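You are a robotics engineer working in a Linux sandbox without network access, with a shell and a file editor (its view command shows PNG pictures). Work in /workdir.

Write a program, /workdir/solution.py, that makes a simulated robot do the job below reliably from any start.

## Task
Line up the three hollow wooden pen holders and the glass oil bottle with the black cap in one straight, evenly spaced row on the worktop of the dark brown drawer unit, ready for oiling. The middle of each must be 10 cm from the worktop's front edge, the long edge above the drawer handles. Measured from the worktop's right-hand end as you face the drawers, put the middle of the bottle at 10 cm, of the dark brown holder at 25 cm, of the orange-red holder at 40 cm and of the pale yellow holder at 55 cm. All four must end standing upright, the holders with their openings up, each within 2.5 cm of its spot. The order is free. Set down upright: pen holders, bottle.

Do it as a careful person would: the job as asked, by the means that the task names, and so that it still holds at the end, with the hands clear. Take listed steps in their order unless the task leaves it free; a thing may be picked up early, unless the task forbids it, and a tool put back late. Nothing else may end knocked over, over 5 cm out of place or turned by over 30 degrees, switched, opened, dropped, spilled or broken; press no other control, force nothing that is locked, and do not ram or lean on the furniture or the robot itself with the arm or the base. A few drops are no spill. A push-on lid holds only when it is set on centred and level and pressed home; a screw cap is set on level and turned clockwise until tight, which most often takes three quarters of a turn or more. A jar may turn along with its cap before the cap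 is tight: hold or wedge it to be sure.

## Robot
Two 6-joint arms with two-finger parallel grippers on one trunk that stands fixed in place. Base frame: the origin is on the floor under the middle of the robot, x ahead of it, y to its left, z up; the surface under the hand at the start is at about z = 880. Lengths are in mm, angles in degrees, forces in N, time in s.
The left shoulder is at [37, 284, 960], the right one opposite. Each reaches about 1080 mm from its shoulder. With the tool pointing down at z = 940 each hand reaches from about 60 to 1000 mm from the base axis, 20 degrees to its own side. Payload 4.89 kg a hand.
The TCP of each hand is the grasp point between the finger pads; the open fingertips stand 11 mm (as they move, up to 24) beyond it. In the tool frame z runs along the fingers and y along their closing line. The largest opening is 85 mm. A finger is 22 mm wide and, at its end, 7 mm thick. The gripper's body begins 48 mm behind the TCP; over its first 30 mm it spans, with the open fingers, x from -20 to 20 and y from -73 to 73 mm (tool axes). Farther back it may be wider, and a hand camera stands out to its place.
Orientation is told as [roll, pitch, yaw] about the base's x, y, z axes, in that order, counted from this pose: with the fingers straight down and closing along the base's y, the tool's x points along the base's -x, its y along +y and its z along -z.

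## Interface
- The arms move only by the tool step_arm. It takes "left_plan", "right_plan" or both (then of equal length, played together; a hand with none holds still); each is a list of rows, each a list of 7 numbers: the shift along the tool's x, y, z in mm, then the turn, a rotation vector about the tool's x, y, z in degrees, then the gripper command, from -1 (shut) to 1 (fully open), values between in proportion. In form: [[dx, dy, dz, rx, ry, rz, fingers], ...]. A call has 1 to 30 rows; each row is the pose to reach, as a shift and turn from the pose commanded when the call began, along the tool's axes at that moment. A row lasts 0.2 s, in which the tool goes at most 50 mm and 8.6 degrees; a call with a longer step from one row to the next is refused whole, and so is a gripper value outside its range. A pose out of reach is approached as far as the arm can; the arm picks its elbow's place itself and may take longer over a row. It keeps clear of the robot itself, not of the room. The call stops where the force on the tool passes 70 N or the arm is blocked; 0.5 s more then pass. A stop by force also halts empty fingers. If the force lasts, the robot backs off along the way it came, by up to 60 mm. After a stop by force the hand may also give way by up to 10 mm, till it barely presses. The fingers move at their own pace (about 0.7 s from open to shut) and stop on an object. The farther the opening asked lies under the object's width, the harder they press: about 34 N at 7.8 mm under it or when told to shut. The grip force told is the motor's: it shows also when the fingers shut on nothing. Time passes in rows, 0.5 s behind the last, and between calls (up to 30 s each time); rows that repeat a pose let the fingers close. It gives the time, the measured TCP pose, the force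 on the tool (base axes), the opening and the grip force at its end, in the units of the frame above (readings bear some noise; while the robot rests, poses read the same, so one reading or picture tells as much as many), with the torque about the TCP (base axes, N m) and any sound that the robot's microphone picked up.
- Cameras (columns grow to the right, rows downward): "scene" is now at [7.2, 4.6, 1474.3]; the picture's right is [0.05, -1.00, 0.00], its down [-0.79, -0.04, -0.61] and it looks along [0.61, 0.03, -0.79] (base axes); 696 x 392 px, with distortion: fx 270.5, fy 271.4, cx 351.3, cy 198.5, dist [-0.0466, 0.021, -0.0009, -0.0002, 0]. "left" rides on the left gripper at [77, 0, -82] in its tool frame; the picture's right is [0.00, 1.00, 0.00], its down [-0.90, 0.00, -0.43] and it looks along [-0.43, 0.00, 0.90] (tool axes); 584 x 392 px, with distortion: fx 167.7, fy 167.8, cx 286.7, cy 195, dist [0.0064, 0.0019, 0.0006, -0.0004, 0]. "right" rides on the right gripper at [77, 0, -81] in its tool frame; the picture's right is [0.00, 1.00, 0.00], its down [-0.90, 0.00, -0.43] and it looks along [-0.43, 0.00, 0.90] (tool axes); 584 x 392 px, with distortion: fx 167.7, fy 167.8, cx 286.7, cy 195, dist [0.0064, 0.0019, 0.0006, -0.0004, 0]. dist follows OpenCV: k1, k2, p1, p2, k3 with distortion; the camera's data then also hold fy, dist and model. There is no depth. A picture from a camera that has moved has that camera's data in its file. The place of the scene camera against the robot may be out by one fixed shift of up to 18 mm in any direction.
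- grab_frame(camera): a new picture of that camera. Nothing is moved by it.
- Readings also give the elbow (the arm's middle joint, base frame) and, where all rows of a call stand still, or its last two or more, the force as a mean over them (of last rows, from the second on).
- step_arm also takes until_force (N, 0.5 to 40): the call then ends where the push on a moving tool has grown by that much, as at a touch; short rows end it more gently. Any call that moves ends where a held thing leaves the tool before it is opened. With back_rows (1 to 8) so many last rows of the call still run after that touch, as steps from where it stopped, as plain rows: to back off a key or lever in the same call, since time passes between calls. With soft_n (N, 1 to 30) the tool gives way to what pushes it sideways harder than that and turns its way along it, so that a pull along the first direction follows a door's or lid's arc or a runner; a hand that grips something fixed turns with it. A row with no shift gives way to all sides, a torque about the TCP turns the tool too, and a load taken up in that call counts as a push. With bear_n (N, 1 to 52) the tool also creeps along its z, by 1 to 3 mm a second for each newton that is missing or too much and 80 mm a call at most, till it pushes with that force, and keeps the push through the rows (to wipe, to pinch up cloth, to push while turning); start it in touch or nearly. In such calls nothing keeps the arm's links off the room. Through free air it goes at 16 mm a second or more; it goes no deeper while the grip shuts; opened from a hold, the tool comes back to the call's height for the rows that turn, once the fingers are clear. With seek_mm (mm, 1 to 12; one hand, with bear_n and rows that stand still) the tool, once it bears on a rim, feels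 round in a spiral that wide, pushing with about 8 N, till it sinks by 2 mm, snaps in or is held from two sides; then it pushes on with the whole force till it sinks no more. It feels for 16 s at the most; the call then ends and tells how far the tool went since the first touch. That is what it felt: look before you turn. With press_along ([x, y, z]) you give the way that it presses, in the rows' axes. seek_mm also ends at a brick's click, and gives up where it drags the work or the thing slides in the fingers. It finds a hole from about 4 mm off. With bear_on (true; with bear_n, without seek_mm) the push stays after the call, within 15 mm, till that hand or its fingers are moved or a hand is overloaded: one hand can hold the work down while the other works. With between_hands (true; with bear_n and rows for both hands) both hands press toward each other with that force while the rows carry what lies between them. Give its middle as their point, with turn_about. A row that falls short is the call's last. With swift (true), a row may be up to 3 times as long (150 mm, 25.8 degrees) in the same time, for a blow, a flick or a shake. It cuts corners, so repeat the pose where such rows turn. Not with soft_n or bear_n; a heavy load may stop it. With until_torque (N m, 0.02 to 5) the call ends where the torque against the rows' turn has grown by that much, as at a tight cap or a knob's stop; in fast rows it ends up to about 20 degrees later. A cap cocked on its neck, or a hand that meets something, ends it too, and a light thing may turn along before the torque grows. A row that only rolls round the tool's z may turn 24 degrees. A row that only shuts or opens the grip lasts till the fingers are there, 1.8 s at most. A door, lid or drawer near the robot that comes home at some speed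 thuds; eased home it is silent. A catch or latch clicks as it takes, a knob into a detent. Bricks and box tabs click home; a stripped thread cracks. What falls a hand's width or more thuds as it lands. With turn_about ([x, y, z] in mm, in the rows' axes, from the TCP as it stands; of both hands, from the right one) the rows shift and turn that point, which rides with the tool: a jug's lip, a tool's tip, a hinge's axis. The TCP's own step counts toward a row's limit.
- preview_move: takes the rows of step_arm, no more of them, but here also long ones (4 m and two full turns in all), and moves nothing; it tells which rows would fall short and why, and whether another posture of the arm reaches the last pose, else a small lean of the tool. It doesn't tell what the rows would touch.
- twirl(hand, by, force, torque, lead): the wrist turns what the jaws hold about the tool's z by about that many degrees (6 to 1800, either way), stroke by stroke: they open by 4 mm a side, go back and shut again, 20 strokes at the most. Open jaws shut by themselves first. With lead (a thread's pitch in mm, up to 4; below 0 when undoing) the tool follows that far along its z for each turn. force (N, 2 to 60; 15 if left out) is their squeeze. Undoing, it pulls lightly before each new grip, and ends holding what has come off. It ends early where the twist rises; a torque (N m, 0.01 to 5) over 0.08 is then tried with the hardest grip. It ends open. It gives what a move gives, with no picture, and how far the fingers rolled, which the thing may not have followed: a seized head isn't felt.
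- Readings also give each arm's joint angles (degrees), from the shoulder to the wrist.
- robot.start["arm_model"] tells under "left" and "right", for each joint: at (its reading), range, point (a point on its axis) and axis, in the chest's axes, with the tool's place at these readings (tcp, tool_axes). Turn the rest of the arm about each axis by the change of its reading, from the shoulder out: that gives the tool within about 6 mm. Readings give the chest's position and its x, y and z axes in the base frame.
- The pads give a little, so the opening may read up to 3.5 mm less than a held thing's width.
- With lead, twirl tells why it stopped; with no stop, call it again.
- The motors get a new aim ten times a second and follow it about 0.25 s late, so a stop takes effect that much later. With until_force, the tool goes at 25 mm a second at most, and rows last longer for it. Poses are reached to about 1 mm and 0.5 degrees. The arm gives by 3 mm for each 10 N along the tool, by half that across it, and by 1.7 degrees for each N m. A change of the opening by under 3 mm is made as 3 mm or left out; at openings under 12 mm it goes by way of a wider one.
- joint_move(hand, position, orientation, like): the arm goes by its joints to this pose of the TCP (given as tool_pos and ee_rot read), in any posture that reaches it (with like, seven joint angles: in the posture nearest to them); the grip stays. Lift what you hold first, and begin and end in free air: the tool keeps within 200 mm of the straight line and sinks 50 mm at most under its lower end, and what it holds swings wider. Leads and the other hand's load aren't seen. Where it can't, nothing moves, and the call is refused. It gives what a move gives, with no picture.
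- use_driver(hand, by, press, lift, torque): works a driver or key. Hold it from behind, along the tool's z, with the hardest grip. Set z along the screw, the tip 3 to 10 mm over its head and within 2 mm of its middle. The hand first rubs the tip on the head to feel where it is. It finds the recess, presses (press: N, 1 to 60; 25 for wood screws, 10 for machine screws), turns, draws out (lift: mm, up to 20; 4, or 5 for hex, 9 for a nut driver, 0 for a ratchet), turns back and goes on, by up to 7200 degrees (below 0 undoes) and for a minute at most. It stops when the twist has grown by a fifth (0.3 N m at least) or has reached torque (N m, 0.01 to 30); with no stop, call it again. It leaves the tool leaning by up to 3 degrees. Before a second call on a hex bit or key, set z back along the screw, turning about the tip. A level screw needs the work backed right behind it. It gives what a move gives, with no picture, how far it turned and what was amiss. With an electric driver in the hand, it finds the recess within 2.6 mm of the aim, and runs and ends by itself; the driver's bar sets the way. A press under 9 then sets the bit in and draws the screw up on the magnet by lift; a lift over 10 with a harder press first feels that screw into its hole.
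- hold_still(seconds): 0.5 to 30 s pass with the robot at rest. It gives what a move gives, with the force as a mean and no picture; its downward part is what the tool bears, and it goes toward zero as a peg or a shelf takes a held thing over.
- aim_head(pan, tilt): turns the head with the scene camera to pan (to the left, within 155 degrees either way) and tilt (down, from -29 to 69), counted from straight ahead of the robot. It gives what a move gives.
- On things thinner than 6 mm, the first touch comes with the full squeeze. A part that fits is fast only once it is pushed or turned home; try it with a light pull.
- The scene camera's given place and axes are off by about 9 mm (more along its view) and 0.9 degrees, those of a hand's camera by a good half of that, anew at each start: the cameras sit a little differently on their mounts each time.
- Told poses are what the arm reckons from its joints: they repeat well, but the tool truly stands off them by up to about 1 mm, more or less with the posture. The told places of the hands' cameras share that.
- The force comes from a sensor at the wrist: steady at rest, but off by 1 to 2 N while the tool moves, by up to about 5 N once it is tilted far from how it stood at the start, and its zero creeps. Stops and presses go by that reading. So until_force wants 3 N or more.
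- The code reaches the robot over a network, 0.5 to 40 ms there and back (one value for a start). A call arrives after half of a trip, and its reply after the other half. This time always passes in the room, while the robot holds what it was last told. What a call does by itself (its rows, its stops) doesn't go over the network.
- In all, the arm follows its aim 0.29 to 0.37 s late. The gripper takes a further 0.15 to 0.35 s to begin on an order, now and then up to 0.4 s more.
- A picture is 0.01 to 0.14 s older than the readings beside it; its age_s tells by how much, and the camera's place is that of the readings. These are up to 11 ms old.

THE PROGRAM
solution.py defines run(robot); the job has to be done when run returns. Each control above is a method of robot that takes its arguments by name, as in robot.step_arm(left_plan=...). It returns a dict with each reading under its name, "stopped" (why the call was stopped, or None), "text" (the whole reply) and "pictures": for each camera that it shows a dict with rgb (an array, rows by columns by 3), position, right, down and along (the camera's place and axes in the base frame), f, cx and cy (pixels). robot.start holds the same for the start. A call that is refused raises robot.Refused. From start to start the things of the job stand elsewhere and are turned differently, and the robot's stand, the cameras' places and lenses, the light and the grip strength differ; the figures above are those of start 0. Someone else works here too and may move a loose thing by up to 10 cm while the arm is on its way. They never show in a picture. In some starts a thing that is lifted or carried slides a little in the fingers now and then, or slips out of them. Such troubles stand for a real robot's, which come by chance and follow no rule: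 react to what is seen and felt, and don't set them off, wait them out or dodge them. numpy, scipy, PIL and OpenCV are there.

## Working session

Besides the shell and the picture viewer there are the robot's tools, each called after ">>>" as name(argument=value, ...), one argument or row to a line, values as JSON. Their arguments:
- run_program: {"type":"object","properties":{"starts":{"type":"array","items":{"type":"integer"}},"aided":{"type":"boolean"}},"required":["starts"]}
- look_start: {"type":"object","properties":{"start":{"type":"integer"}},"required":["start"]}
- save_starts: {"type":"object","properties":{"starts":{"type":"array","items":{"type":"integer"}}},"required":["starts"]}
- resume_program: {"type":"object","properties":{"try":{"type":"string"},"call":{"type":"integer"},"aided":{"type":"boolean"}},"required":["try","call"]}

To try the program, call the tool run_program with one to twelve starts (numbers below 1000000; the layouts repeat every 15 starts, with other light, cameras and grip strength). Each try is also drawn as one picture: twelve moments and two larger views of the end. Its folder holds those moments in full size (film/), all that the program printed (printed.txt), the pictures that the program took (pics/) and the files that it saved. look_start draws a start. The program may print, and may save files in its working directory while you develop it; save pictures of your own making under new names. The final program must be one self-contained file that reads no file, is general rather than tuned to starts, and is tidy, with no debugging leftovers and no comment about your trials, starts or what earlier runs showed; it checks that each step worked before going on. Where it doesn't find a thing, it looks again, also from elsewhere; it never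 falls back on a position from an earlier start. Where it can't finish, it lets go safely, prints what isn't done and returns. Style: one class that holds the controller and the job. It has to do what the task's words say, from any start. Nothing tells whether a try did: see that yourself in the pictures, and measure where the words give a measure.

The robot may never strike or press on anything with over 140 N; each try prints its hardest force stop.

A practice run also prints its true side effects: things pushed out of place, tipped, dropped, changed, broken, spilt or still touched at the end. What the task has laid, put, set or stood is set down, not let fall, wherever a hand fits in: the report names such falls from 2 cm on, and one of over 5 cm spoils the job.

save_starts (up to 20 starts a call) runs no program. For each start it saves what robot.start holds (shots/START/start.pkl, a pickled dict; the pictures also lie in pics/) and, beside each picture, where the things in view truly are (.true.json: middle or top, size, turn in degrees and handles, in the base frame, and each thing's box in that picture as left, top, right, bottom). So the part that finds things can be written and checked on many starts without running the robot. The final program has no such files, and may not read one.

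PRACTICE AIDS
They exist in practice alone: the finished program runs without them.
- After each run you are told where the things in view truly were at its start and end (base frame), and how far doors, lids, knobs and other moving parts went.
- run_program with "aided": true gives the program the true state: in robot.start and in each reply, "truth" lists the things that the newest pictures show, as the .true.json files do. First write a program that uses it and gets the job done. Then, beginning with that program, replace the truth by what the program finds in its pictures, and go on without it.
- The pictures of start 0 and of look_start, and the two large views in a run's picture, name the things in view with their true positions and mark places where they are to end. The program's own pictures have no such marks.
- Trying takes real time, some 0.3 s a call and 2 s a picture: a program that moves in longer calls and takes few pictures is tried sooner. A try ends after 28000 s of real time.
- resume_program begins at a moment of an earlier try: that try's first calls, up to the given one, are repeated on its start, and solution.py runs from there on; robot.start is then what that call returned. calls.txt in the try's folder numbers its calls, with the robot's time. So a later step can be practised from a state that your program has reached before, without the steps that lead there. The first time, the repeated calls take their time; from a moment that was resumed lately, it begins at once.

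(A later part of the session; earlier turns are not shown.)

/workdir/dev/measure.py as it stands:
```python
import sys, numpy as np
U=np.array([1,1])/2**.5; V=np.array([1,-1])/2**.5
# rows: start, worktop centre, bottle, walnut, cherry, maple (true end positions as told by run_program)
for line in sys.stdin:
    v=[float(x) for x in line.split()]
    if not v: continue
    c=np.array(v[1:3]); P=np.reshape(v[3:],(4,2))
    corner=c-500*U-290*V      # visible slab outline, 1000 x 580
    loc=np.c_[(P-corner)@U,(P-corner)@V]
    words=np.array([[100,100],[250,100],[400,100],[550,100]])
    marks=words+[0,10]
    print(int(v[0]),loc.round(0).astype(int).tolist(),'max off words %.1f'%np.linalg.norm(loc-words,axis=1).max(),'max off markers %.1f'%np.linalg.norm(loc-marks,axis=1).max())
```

View /workdir/runs/011_start106334/film.png

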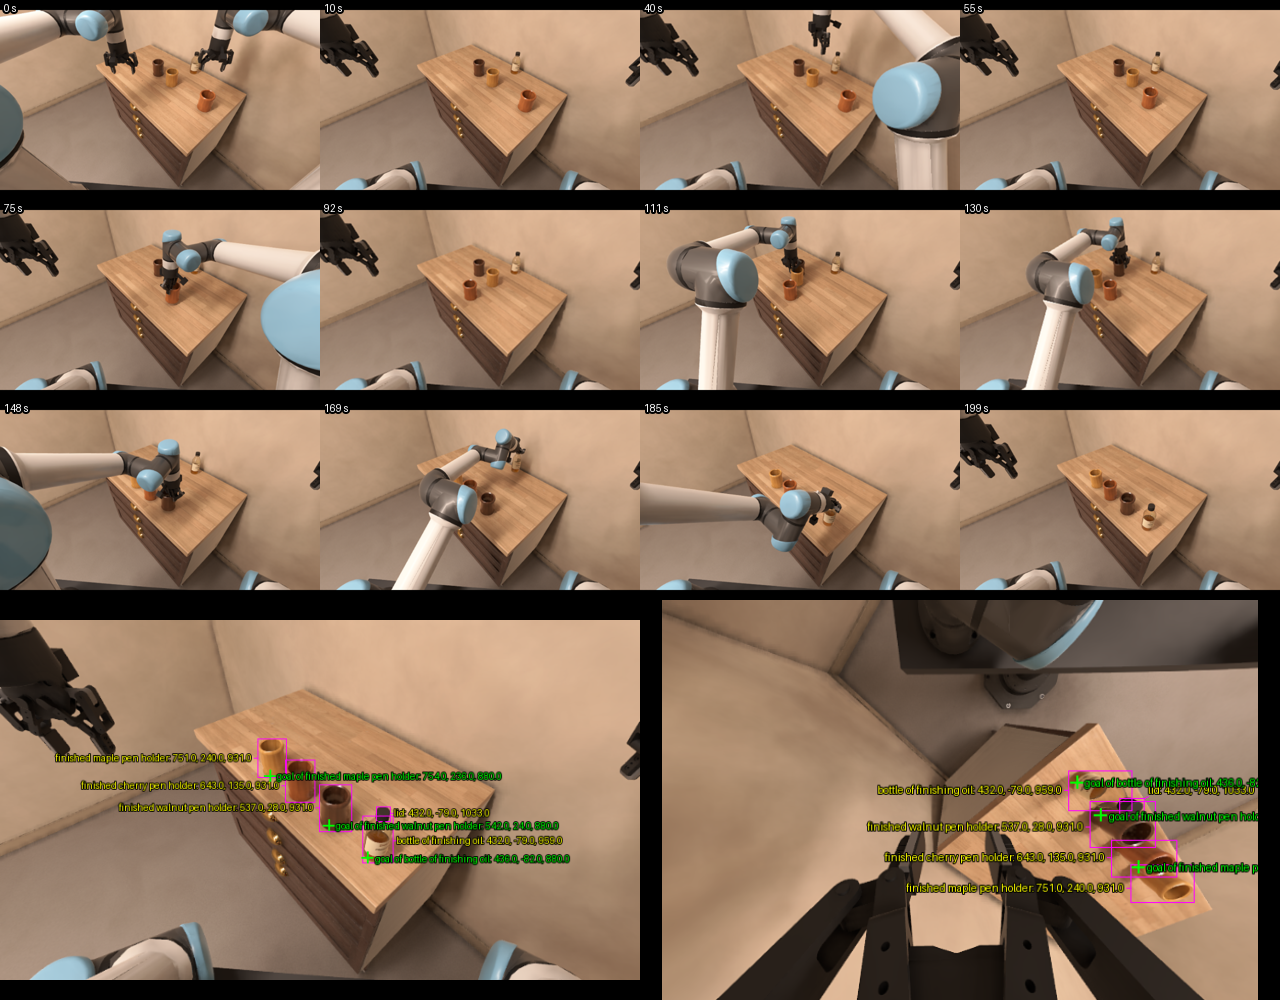

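>>> run_program(
  starts=[450000,461236,472472,483708,494944,506181,517418,528654,539890,751129,862369,973598],
)

```text
start 450000: the program ran to its end; ended at 218 s after 137 calls; force stops 0; side effects: none; picture: runs/012_start450000/film.png
truly, at the start (base frame, mm): finished maple pen holder middle [769.0, 54.0, 931.0], turned 135.0 degrees; far drawer unit worktop top [846.0, 74.0, 880.0], turned -135.0 degrees; finished cherry pen holder middle [564.0, -137.0, 931.0], turned 135.0 degrees; finished walnut pen holder middle [882.0, 153.0, 931.0], turned 135.0 degrees; bottle of finishing oil middle [843.0, -151.0, 959.0], turned 62.0 degrees; lid middle [843.0, -151.0, 1033.0], turned 62.0 degrees
truly, at the end (base frame, mm): finished maple pen holder middle [750.0, 241.0, 931.0], turned 155.0 degrees; far drawer unit worktop top [846.0, 74.0, 880.0], turned -135.0 degrees; finished cherry pen holder middle [643.0, 134.0, 931.0], turned 145.0 degrees; finished walnut pen holder middle [537.0, 27.0, 931.0], turned 127.0 degrees; bottle of finishing oil middle [432.0, -79.0, 959.0], turned 100.0 degrees; lid middle [432.0, -79.0, 1033.0], turned 100.0 degrees
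truly, parts that move: top far drawer unit drawer slides from 0 (shut) to 445 (open) mm: 0 at the start, 0 to 0 on the way, 0 at the end; second far drawer unit drawer slides from 0 (shut) to 445 (open) mm: 0 at the start, 0 to 0 on the way, 0 at the end
The orange-red holder has slipped; it will be taken anew.
Done: the oil bottle stands 3 mm from its spot.
Done: the dark brown holder stands 2 mm from its spot.
Done: the orange-red holder stands 1 mm from its spot.
Done: the pale yellow holder stands 2 mm from its spot.

start 461236: the program ran to its end; ended at 209 s after 135 calls; force stops 0; side effects: none; picture: runs/012_start461236/film.png
truly, at the start (base frame, mm): finished maple pen holder middle [792.0, -14.0, 931.0], turned 135.0 degrees; far drawer unit worktop top [846.0, 74.0, 880.0], turned -135.0 degrees; finished cherry pen holder middle [587.0, -205.0, 931.0], turned 135.0 degrees; finished walnut pen holder middle [905.0, 85.0, 931.0], turned 135.0 degrees; bottle of finishing oil middle [822.0, -212.0, 959.0], turned 178.0 degrees; lid middle [822.0, -212.0, 1033.0], turned 178.0 degrees
truly, at the end (base frame, mm): finished maple pen holder middle [750.0, 238.0, 931.0], turned 138.0 degrees; far drawer unit worktop top [846.0, 74.0, 880.0], turned -135.0 degrees; finished cherry pen holder middle [643.0, 134.0, 931.0], turned 142.0 degrees; finished walnut pen holder middle [537.0, 27.0, 931.0], turned 52.0 degrees; bottle of finishing oil middle [433.0, -78.0, 959.0], turned -170.0 degrees; lid middle [433.0, -78.0, 1033.0], turned -170.0 degrees
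truly, parts that move: top far drawer unit drawer slides from 0 (shut) to 445 (open) mm: 0 at the start, 0 to 0 on the way, 0 at the end; second far drawer unit drawer slides from 0 (shut) to 445 (open) mm: 0 at the start, 0 to 0 on the way, 0 at the end
The dark brown holder has slipped; it will be taken anew.
Done: the oil bottle stands 2 mm from its spot.
Done: the dark brown holder stands 1 mm from its spot.
Done: the orange-red holder stands 1 mm from its spot.
Done: the pale yellow holder stands 3 mm from its spot.

start 472472: the program ran to its end; ended at 208 s after 133 calls; force stops 0; side effects: none; picture: runs/012_start472472/film.png
truly, at the start (base frame, mm): finished maple pen holder middle [691.0, 87.0, 931.0], turned 135.0 degrees; far drawer unit worktop top [810.0, 109.0, 880.0], turned -135.0 degrees; finished cherry pen holder middle [486.0, -104.0, 931.0], turned 135.0 degrees; finished walnut pen holder middle [804.0, 186.0, 931.0], turned 135.0 degrees; bottle of finishing oil middle [547.0, -226.0, 959.0], turned 171.0 degrees; lid middle [547.0, -226.0, 1033.0], turned 171.0 degrees
truly, at the end (base frame, mm): finished maple pen holder middle [715.0, 276.0, 931.0], turned 142.0 degrees; far drawer unit worktop top [810.0, 109.0, 880.0], turned -135.0 degrees; finished cherry pen holder middle [608.0, 171.0, 931.0], turned 150.0 degrees; finished walnut pen holder middle [502.0, 64.0, 931.0], turned 69.0 degrees; bottle of finishing oil middle [397.0, -42.0, 959.0], turned -177.0 degrees; lid middle [397.0, -42.0, 1033.0], turned -177.0 degrees
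truly, parts that move: top far drawer unit drawer slides from 0 (shut) to 445 (open) mm: 0 at the start, 0 to 0 on the way, 0 at the end; second far drawer unit drawer slides from 0 (shut) to 445 (open) mm: 0 at the start, 0 to 0 on the way, 0 at the end
The orange-red holder has slipped; it will be taken anew.
Done: the oil bottle stands 2 mm from its spot.
Done: the dark brown holder stands 3 mm from its spot.
Done: the orange-red holder stands 1 mm from its spot.
Done: the pale yellow holder stands 1 mm from its spot.

start 483708: the program ran to its end; ended at 182 s after 118 calls; force stops 0; side effects: none; picture: runs/012_start483708/film.png
truly, at the start (base frame, mm): finished maple pen holder middle [754.0, 110.0, 931.0], turned 135.0 degrees; finished cherry pen holder middle [549.0, -81.0, 931.0], turned 135.0 degrees; finished walnut pen holder middle [868.0, 209.0, 931.0], turned 135.0 degrees; bottle of finishing oil middle [676.0, -185.0, 959.0], turned 179.0 degrees; lid middle [676.0, -185.0, 1033.0], turned 179.0 degrees
truly, at the end (base frame, mm): finished maple pen holder middle [717.0, 277.0, 931.0], turned 148.0 degrees; far drawer unit worktop top [810.0, 109.0, 880.0], turned -135.0 degrees; finished cherry pen holder middle [609.0, 169.0, 931.0], turned 148.0 degrees; finished walnut pen holder middle [505.0, 65.0, 931.0], turned 115.0 degrees; bottle of finishing oil middle [398.0, -42.0, 959.0], turned -168.0 degrees; lid middle [398.0, -42.0, 1033.0], turned -168.0 degrees
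truly, parts that move: top far drawer unit drawer slides from 0 (shut) to 445 (open) mm: 0 at the start, 0 to 0 on the way, 0 at the end; second far drawer unit drawer slides from 0 (shut) to 445 (open) mm: 0 at the start, 0 to 0 on the way, 0 at the end
Done: the oil bottle stands 3 mm from its spot.
Done: the dark brown holder stands 2 mm from its spot.
Done: the orange-red holder stands 2 mm from its spot.
Done: the pale yellow holder stands 0 mm from its spot.

start 494944: the program ran to its end; ended at 221 s after 142 calls; force stops 0; side effects: none; picture: runs/012_start494944/film.png
truly, at the start (base frame, mm): finished maple pen holder middle [850.0, -1.0, 931.0], turned 135.0 degrees; far drawer unit worktop top [881.0, 109.0, 880.0], turned -135.0 degrees; finished cherry pen holder middle [645.0, -192.0, 931.0], turned 135.0 degrees; finished walnut pen holder middle [963.0, 98.0, 931.0], turned 135.0 degrees; bottle of finishing oil middle [690.0, -335.0, 959.0], turned 58.0 degrees; lid middle [690.0, -335.0, 1033.0], turned 58.0 degrees
truly, at the end (base frame, mm): finished maple pen holder middle [785.0, 275.0, 931.0], turned 136.0 degrees; far drawer unit worktop top [881.0, 109.0, 880.0], turned -135.0 degrees; finished cherry pen holder middle [679.0, 168.0, 931.0], turned 142.0 degrees; finished walnut pen holder middle [575.0, 63.0, 931.0], turned 161.0 degrees; bottle of finishing oil middle [467.0, -45.0, 959.0], turned 63.0 degrees; lid middle [467.0, -45.0, 1033.0], turned 63.0 degrees
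truly, parts that move: top far drawer unit drawer slides from 0 (shut) to 445 (open) mm: 0 at the start, 0 to 0 on the way, 0 at the end; second far drawer unit drawer slides from 0 (shut) to 445 (open) mm: 0 at the start, 0 to 0 on the way, 0 at the end
The dark brown holder has slipped; it will be taken anew.
Done: the oil bottle stands 5 mm from its spot.
Done: the dark brown holder stands 1 mm from its spot.
Done: the orange-red holder stands 1 mm from its spot.
Done: the pale yellow holder stands 2 mm from its spot.

start 506181: the program ran to its end; ended at 185 s after 116 calls; force stops 0; side effects: none; picture: runs/012_start506181/film.png
truly, at the start (base frame, mm): finished maple pen holder middle [770.0, 125.0, 931.0], turned 135.0 degrees; far drawer unit worktop top [810.0, 109.0, 880.0], turned -135.0 degrees; finished cherry pen holder middle [565.0, -66.0, 931.0], turned 135.0 degrees; finished walnut pen holder middle [883.0, 224.0, 931.0], turned 135.0 degrees; bottle of finishing oil middle [607.0, -168.0, 959.0], turned -144.0 degrees; lid middle [607.0, -168.0, 1033.0], turned -144.0 degrees; top far drawer unit drawer middle [763.0, 156.0, 752.0], slid to 0.0 (shut 0.0, open 445.0)
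truly, at the end (base frame, mm): finished maple pen holder middle [715.0, 273.0, 931.0], turned 142.0 degrees; far drawer unit worktop top [810.0, 109.0, 880.0], turned -135.0 degrees; finished cherry pen holder middle [609.0, 169.0, 931.0], turned 152.0 degrees; finished walnut pen holder middle [503.0, 64.0, 931.0], turned 78.0 degrees; bottle of finishing oil middle [396.0, -43.0, 959.0], turned -135.0 degrees; lid middle [396.0, -43.0, 1033.0], turned -135.0 degrees
truly, parts that move: top far drawer unit drawer slides from 0 (shut) to 445 (open) mm: 0 at the start, 0 to 0 on the way, 0 at the end; second far drawer unit drawer slides from 0 (shut) to 445 (open) mm: 0 at the start, 0 to 0 on the way, 0 at the end
Done: the oil bottle stands 3 mm from its spot.
Done: the dark brown holder stands 1 mm from its spot.
Done: the orange-red holder stands 2 mm from its spot.
Done: the pale yellow holder stands 2 mm from its spot.

start 517418: the program ran to its end; ended at 180 s after 112 calls; force stops 0; side effects: none; picture: runs/012_start517418/film.png
truly, at the start (base frame, mm): finished maple pen holder middle [841.0, 55.0, 931.0], turned 135.0 degrees; far drawer unit worktop top [916.0, 74.0, 880.0], turned -135.0 degrees; finished cherry pen holder middle [636.0, -136.0, 931.0], turned 135.0 degrees; finished walnut pen holder middle [955.0, 154.0, 931.0], turned 135.0 degrees; bottle of finishing oil middle [762.0, -234.0, 959.0], turned 117.0 degrees; lid middle [762.0, -234.0, 1033.0], turned 117.0 degrees
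truly, at the end (base frame, mm): finished maple pen holder middle [822.0, 240.0, 931.0], turned 147.0 degrees; far drawer unit worktop top [916.0, 74.0, 880.0], turned -135.0 degrees; finished cherry pen holder middle [715.0, 134.0, 931.0], turned 147.0 degrees; finished walnut pen holder middle [608.0, 29.0, 931.0], turned 87.0 degrees; bottle of finishing oil middle [502.0, -79.0, 959.0], turned 124.0 degrees; lid middle [502.0, -79.0, 1033.0], turned 124.0 degrees
truly, parts that move: top far drawer unit drawer slides from 0 (shut) to 445 (open) mm: 0 at the start, 0 to 0 on the way, 0 at the end; second far drawer unit drawer slides from 0 (shut) to 445 (open) mm: 0 at the start, 0 to 0 on the way, 0 at the end
Done: the oil bottle stands 2 mm from its spot.
Done: the dark brown holder stands 2 mm from its spot.
Done: the orange-red holder stands 0 mm from its spot.
Done: the pale yellow holder stands 1 mm from its spot.

start 528654: the program ran to its end; ended at 181 s after 111 calls; force stops 0; side effects: none; picture: runs/012_start528654/film.png
truly, at the start (base frame, mm): finished maple pen holder middle [726.0, 11.0, 931.0], turned 135.0 degrees; far drawer unit worktop top [846.0, 74.0, 880.0], turned -135.0 degrees; finished cherry pen holder middle [521.0, -180.0, 931.0], turned 135.0 degrees; finished walnut pen holder middle [839.0, 110.0, 931.0], turned 135.0 degrees; bottle of finishing oil middle [677.0, -175.0, 959.0], turned -88.0 degrees; lid middle [677.0, -175.0, 1033.0], turned -88.0 degrees
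truly, at the end (base frame, mm): finished maple pen holder middle [749.0, 240.0, 931.0], turned 140.0 degrees; far drawer unit worktop top [846.0, 74.0, 880.0], turned -135.0 degrees; finished cherry pen holder middle [643.0, 134.0, 931.0], turned 137.0 degrees; finished walnut pen holder middle [536.0, 27.0, 931.0], turned 132.0 degrees; bottle of finishing oil middle [431.0, -80.0, 959.0], turned -67.0 degrees; lid middle [431.0, -80.0, 1033.0], turned -67.0 degrees
truly, parts that move: top far drawer unit drawer slides from 0 (shut) to 445 (open) mm: 0 at the start, 0 to 0 on the way, 0 at the end; second far drawer unit drawer slides from 0 (shut) to 445 (open) mm: 0 at the start, 0 to 0 on the way, 0 at the end
Done: the oil bottle stands 3 mm from its spot.
Done: the dark brown holder stands 1 mm from its spot.
Done: the orange-red holder stands 3 mm from its spot.
Done: the pale yellow holder stands 1 mm from its spot.

start 539890: the program ran to its end; ended at 237 s after 159 calls; force stops 0; side effects: none; picture: runs/012_start539890/film.png
truly, at the start (base frame, mm): finished maple pen holder middle [827.0, 111.0, 931.0], turned 135.0 degrees; finished cherry pen holder middle [622.0, -80.0, 931.0], turned 135.0 degrees; finished walnut pen holder middle [940.0, 210.0, 931.0], turned 135.0 degrees; bottle of finishing oil middle [817.0, -157.0, 959.0], turned 36.0 degrees; lid middle [817.0, -157.0, 1033.0], turned 36.0 degrees
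truly, at the end (base frame, mm): finished maple pen holder middle [787.0, 277.0, 931.0], turned 140.0 degrees; far drawer unit worktop top [881.0, 109.0, 880.0], turned -135.0 degrees; finished cherry pen holder middle [680.0, 168.0, 931.0], turned 149.0 degrees; finished walnut pen holder middle [573.0, 62.0, 931.0], turned 95.0 degrees; bottle of finishing oil middle [468.0, -42.0, 959.0], turned 45.0 degrees
truly, parts that move: top far drawer unit drawer slides from 0 (shut) to 445 (open) mm: 0 at the start, 0 to 0 on the way, 0 at the end; second far drawer unit drawer slides from 0 (shut) to 445 (open) mm: 0 at the start, 0 to 0 on the way, 0 at the end
The pale yellow holder has slipped; it will be taken anew.
The dark brown holder has slipped; it will be taken anew.
Done: the oil bottle stands 1 mm from its spot.
Done: the dark brown holder stands 3 mm from its spot.
Done: the orange-red holder stands 2 mm from its spot.
Done: the pale yellow holder stands 1 mm from its spot.

start 751129: the program ran to its end; ended at 191 s after 121 calls; force stops 0; side effects: none; picture: runs/012_start751129/film.png
truly, at the start (base frame, mm): finished maple pen holder middle [850.0, -1.0, 931.0], turned 135.0 degrees; far drawer unit worktop top [881.0, 109.0, 880.0], turned -135.0 degrees; finished cherry pen holder middle [645.0, -192.0, 931.0], turned 135.0 degrees; finished walnut pen holder middle [963.0, 98.0, 931.0], turned 135.0 degrees; bottle of finishing oil middle [690.0, -335.0, 959.0], turned 58.0 degrees; lid middle [690.0, -335.0, 1033.0], turned 58.0 degrees
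truly, at the end (base frame, mm): finished maple pen holder middle [786.0, 275.0, 931.0], turned 139.0 degrees; far drawer unit worktop top [881.0, 109.0, 880.0], turned -135.0 degrees; finished cherry pen holder middle [682.0, 169.0, 931.0], turned 141.0 degrees; finished walnut pen holder middle [574.0, 64.0, 931.0], turned 73.0 degrees; bottle of finishing oil middle [472.0, -43.0, 959.0], turned 63.0 degrees
truly, parts that move: top far drawer unit drawer slides from 0 (shut) to 445 (open) mm: 0 at the start, 0 to 0 on the way, 0 at the end; second far drawer unit drawer slides from 0 (shut) to 445 (open) mm: 0 at the start, 0 to 0 on the way, 0 at the end
Done: the oil bottle stands 3 mm from its spot.
Done: the dark brown holder stands 1 mm from its spot.
Done: the orange-red holder stands 2 mm from its spot.
Done: the pale yellow holder stands 1 mm from its spot.

start 862369: the program ran to its end; ended at 187 s after 121 calls; force stops 0; side effects: none; picture: runs/012_start862369/film.png
truly, at the start (base frame, mm): finished maple pen holder middle [850.0, -1.0, 931.0], turned 135.0 degrees; far drawer unit worktop top [881.0, 109.0, 880.0], turned -135.0 degrees; finished cherry pen holder middle [645.0, -192.0, 931.0], turned 135.0 degrees; finished walnut pen holder middle [963.0, 98.0, 931.0], turned 135.0 degrees; bottle of finishing oil middle [690.0, -335.0, 959.0], turned 58.0 degrees; lid middle [690.0, -335.0, 1033.0], turned 58.0 degrees
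truly, at the end (base frame, mm): finished maple pen holder middle [783.0, 277.0, 931.0], turned 134.0 degrees; far drawer unit worktop top [881.0, 109.0, 880.0], turned -135.0 degrees; finished cherry pen holder middle [678.0, 170.0, 931.0], turned 145.0 degrees; finished walnut pen holder middle [571.0, 64.0, 931.0], turned 109.0 degrees; bottle of finishing oil middle [467.0, -43.0, 959.0], turned 78.0 degrees; lid middle [467.0, -43.0, 1033.0], turned 78.0 degrees
truly, parts that move: top far drawer unit drawer slides from 0 (shut) to 445 (open) mm: 0 at the start, 0 to 0 on the way, 0 at the end; second far drawer unit drawer slides from 0 (shut) to 445 (open) mm: 0 at the start, 0 to 0 on the way, 0 at the end
Done: the oil bottle stands 3 mm from its spot.
Done: the dark brown holder stands 4 mm from its spot.
Done: the orange-red holder stands 2 mm from its spot.
Done: the pale yellow holder stands 2 mm from its spot.

start 973598: the program ran to its end; ended at 188 s after 116 calls; force stops 0; side effects: none; picture: runs/012_start973598/film.png
truly, at the start (base frame, mm): finished maple pen holder middle [841.0, 55.0, 931.0], turned 135.0 degrees; far drawer unit worktop top [916.0, 74.0, 880.0], turned -135.0 degrees; finished cherry pen holder middle [636.0, -136.0, 931.0], turned 135.0 degrees; finished walnut pen holder middle [955.0, 154.0, 931.0], turned 135.0 degrees; bottle of finishing oil middle [762.0, -234.0, 959.0], turned 117.0 degrees; lid middle [762.0, -234.0, 1033.0], turned 117.0 degrees
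truly, at the end (base frame, mm): finished maple pen holder middle [820.0, 241.0, 931.0], turned 142.0 degrees; far drawer unit worktop top [916.0, 74.0, 880.0], turned -135.0 degrees; finished cherry pen holder middle [713.0, 134.0, 931.0], turned 143.0 degrees; finished walnut pen holder middle [608.0, 30.0, 931.0], turned 92.0 degrees; bottle of finishing oil middle [500.0, -81.0, 959.0], turned 125.0 degrees; lid middle [500.0, -81.0, 1033.0], turned 125.0 degrees
truly, parts that move: top far drawer unit drawer slides from 0 (shut) to 445 (open) mm: 0 at the start, 0 to 0 on the way, 0 at the end; second far drawer unit drawer slides from 0 (shut) to 445 (open) mm: 0 at the start, 0 to 0 on the way, 0 at the end
Done: the oil bottle stands 6 mm from its spot.
Done: the dark brown holder stands 4 mm from its spot.
Done: the orange-red holder stands 2 mm from its spot.
Done: the pale yellow holder stands 2 mm from its spot.
```

```bash
cd /workdir; python3 dev/measure.py <<'EOF'
450000 846 74 432 -79 537 27 643 134 750 241
461236 846 74 433 -78 537 27 643 134 750 238
472472 810 109 397 -42 502 64 608 171 715 276
483708 810 109 398 -42 505 65 609 169 717 277
494944 881 109 467 -45 575 63 679 168 785 275
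506181 810 109 396 -43 503 64 609 169 715 273
517418 916 74 502 -79 608 29 715 134 822 240
528654 846 74 431 -80 536 27 643 134 749 240
539890 881 109 468 -42 573 62 680 168 787 277
751129 881 109 472 -43 574 64 682 169 786 275
862369 881 109 467 -43 571 64 678 170 783 277
973598 916 74 500 -81 608 30 713 134 820 241
EOF
cmp solution.py runs/012_start973598/solution.py && echo same; grep -c slipped runs/01[012]_start*/printed.txt | grep -v ':0'; grep -l "Not done\|Stopped" runs/01[012]_start*/printed.txt
```

```text
450000 [[99, 105], [248, 105], [399, 104], [550, 104]] max off words 5.5 max off markers 6.1
461236 [[100, 105], [248, 105], [399, 104], [548, 106]] max off words 6.4 max off markers 6.1
472472 [[101, 105], [250, 104], [401, 103], [551, 105]] max off words 4.9 max off markers 6.8
483708 [[102, 105], [253, 105], [400, 105], [553, 105]] max off words 6.3 max off markers 5.6
494944 [[98, 106], [251, 106], [399, 105], [549, 105]] max off words 6.4 max off markers 5.3
506181 [[100, 105], [251, 105], [400, 105], [549, 107]] max off words 7.0 max off markers 5.4
517418 [[99, 105], [250, 104], [400, 105], [551, 106]] max off words 6.2 max off markers 6.0
528654 [[98, 105], [248, 104], [399, 104], [549, 104]] max off words 5.9 max off markers 6.4
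539890 [[101, 105], [249, 105], [400, 106], [552, 105]] max off words 6.2 max off markers 5.8
751129 [[103, 108], [251, 105], [402, 107], [550, 105]] max off words 8.9 max off markers 5.4
862369 [[100, 105], [249, 103], [400, 103], [549, 102]] max off words 4.7 max off markers 8.1
973598 [[96, 105], [251, 103], [399, 104], [550, 104]] max off words 6.6 max off markers 6.8
same
runs/010_start210/printed.txt:1
runs/010_start212/printed.txt:1
runs/010_start218/printed.txt:1
runs/010_start220/printed.txt:1
runs/011_start40212/printed.txt:1
runs/012_start450000/printed.txt:1
runs/012_start461236/printed.txt:1
runs/012_start472472/printed.txt:1
runs/012_start494944/printed.txt:1
runs/012_start539890/printed.txt:2
```

View /workdir/runs/012_start539890/film.png

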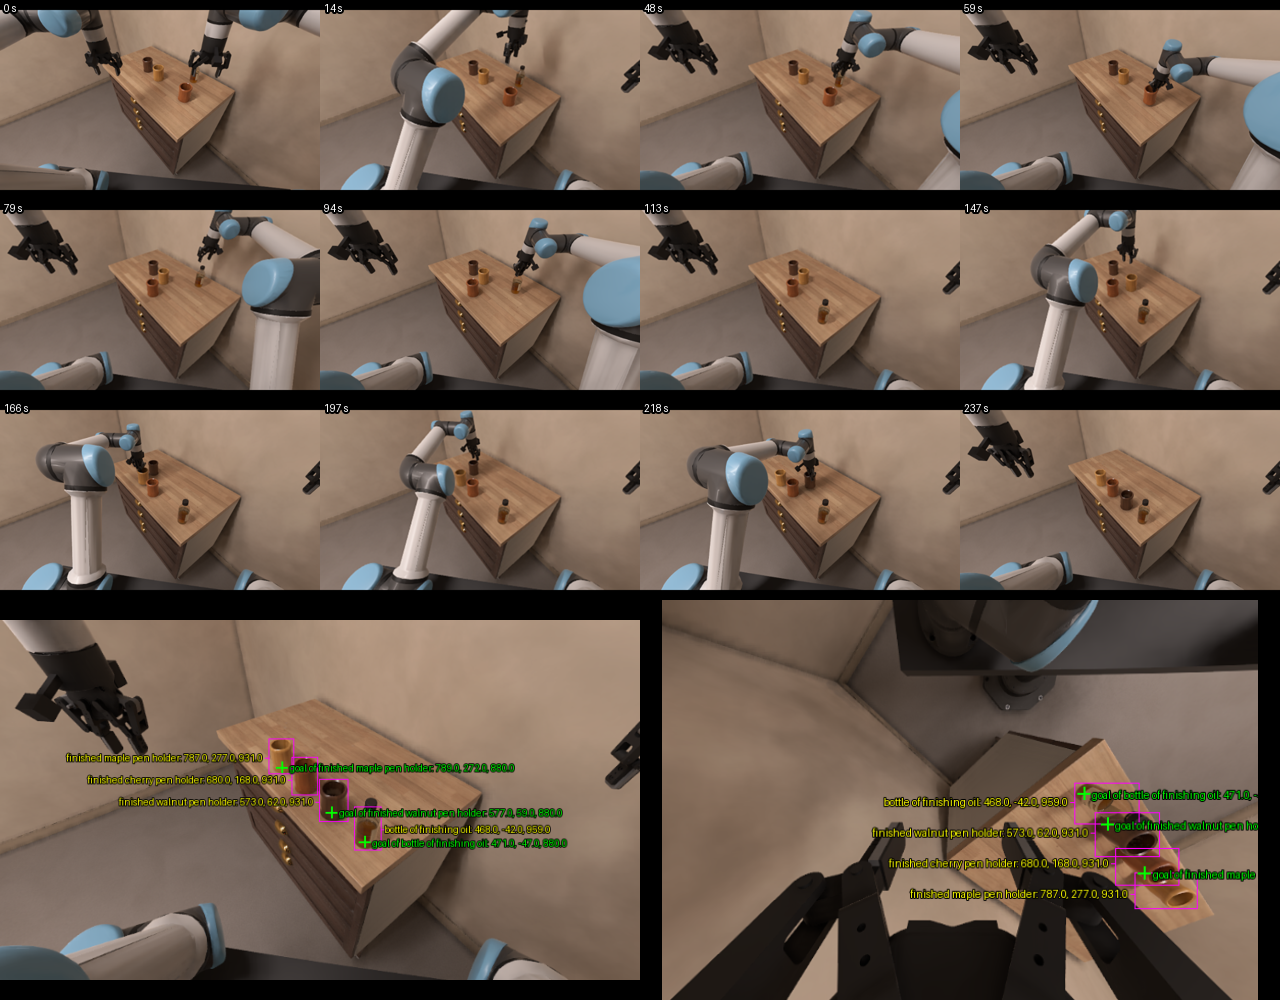

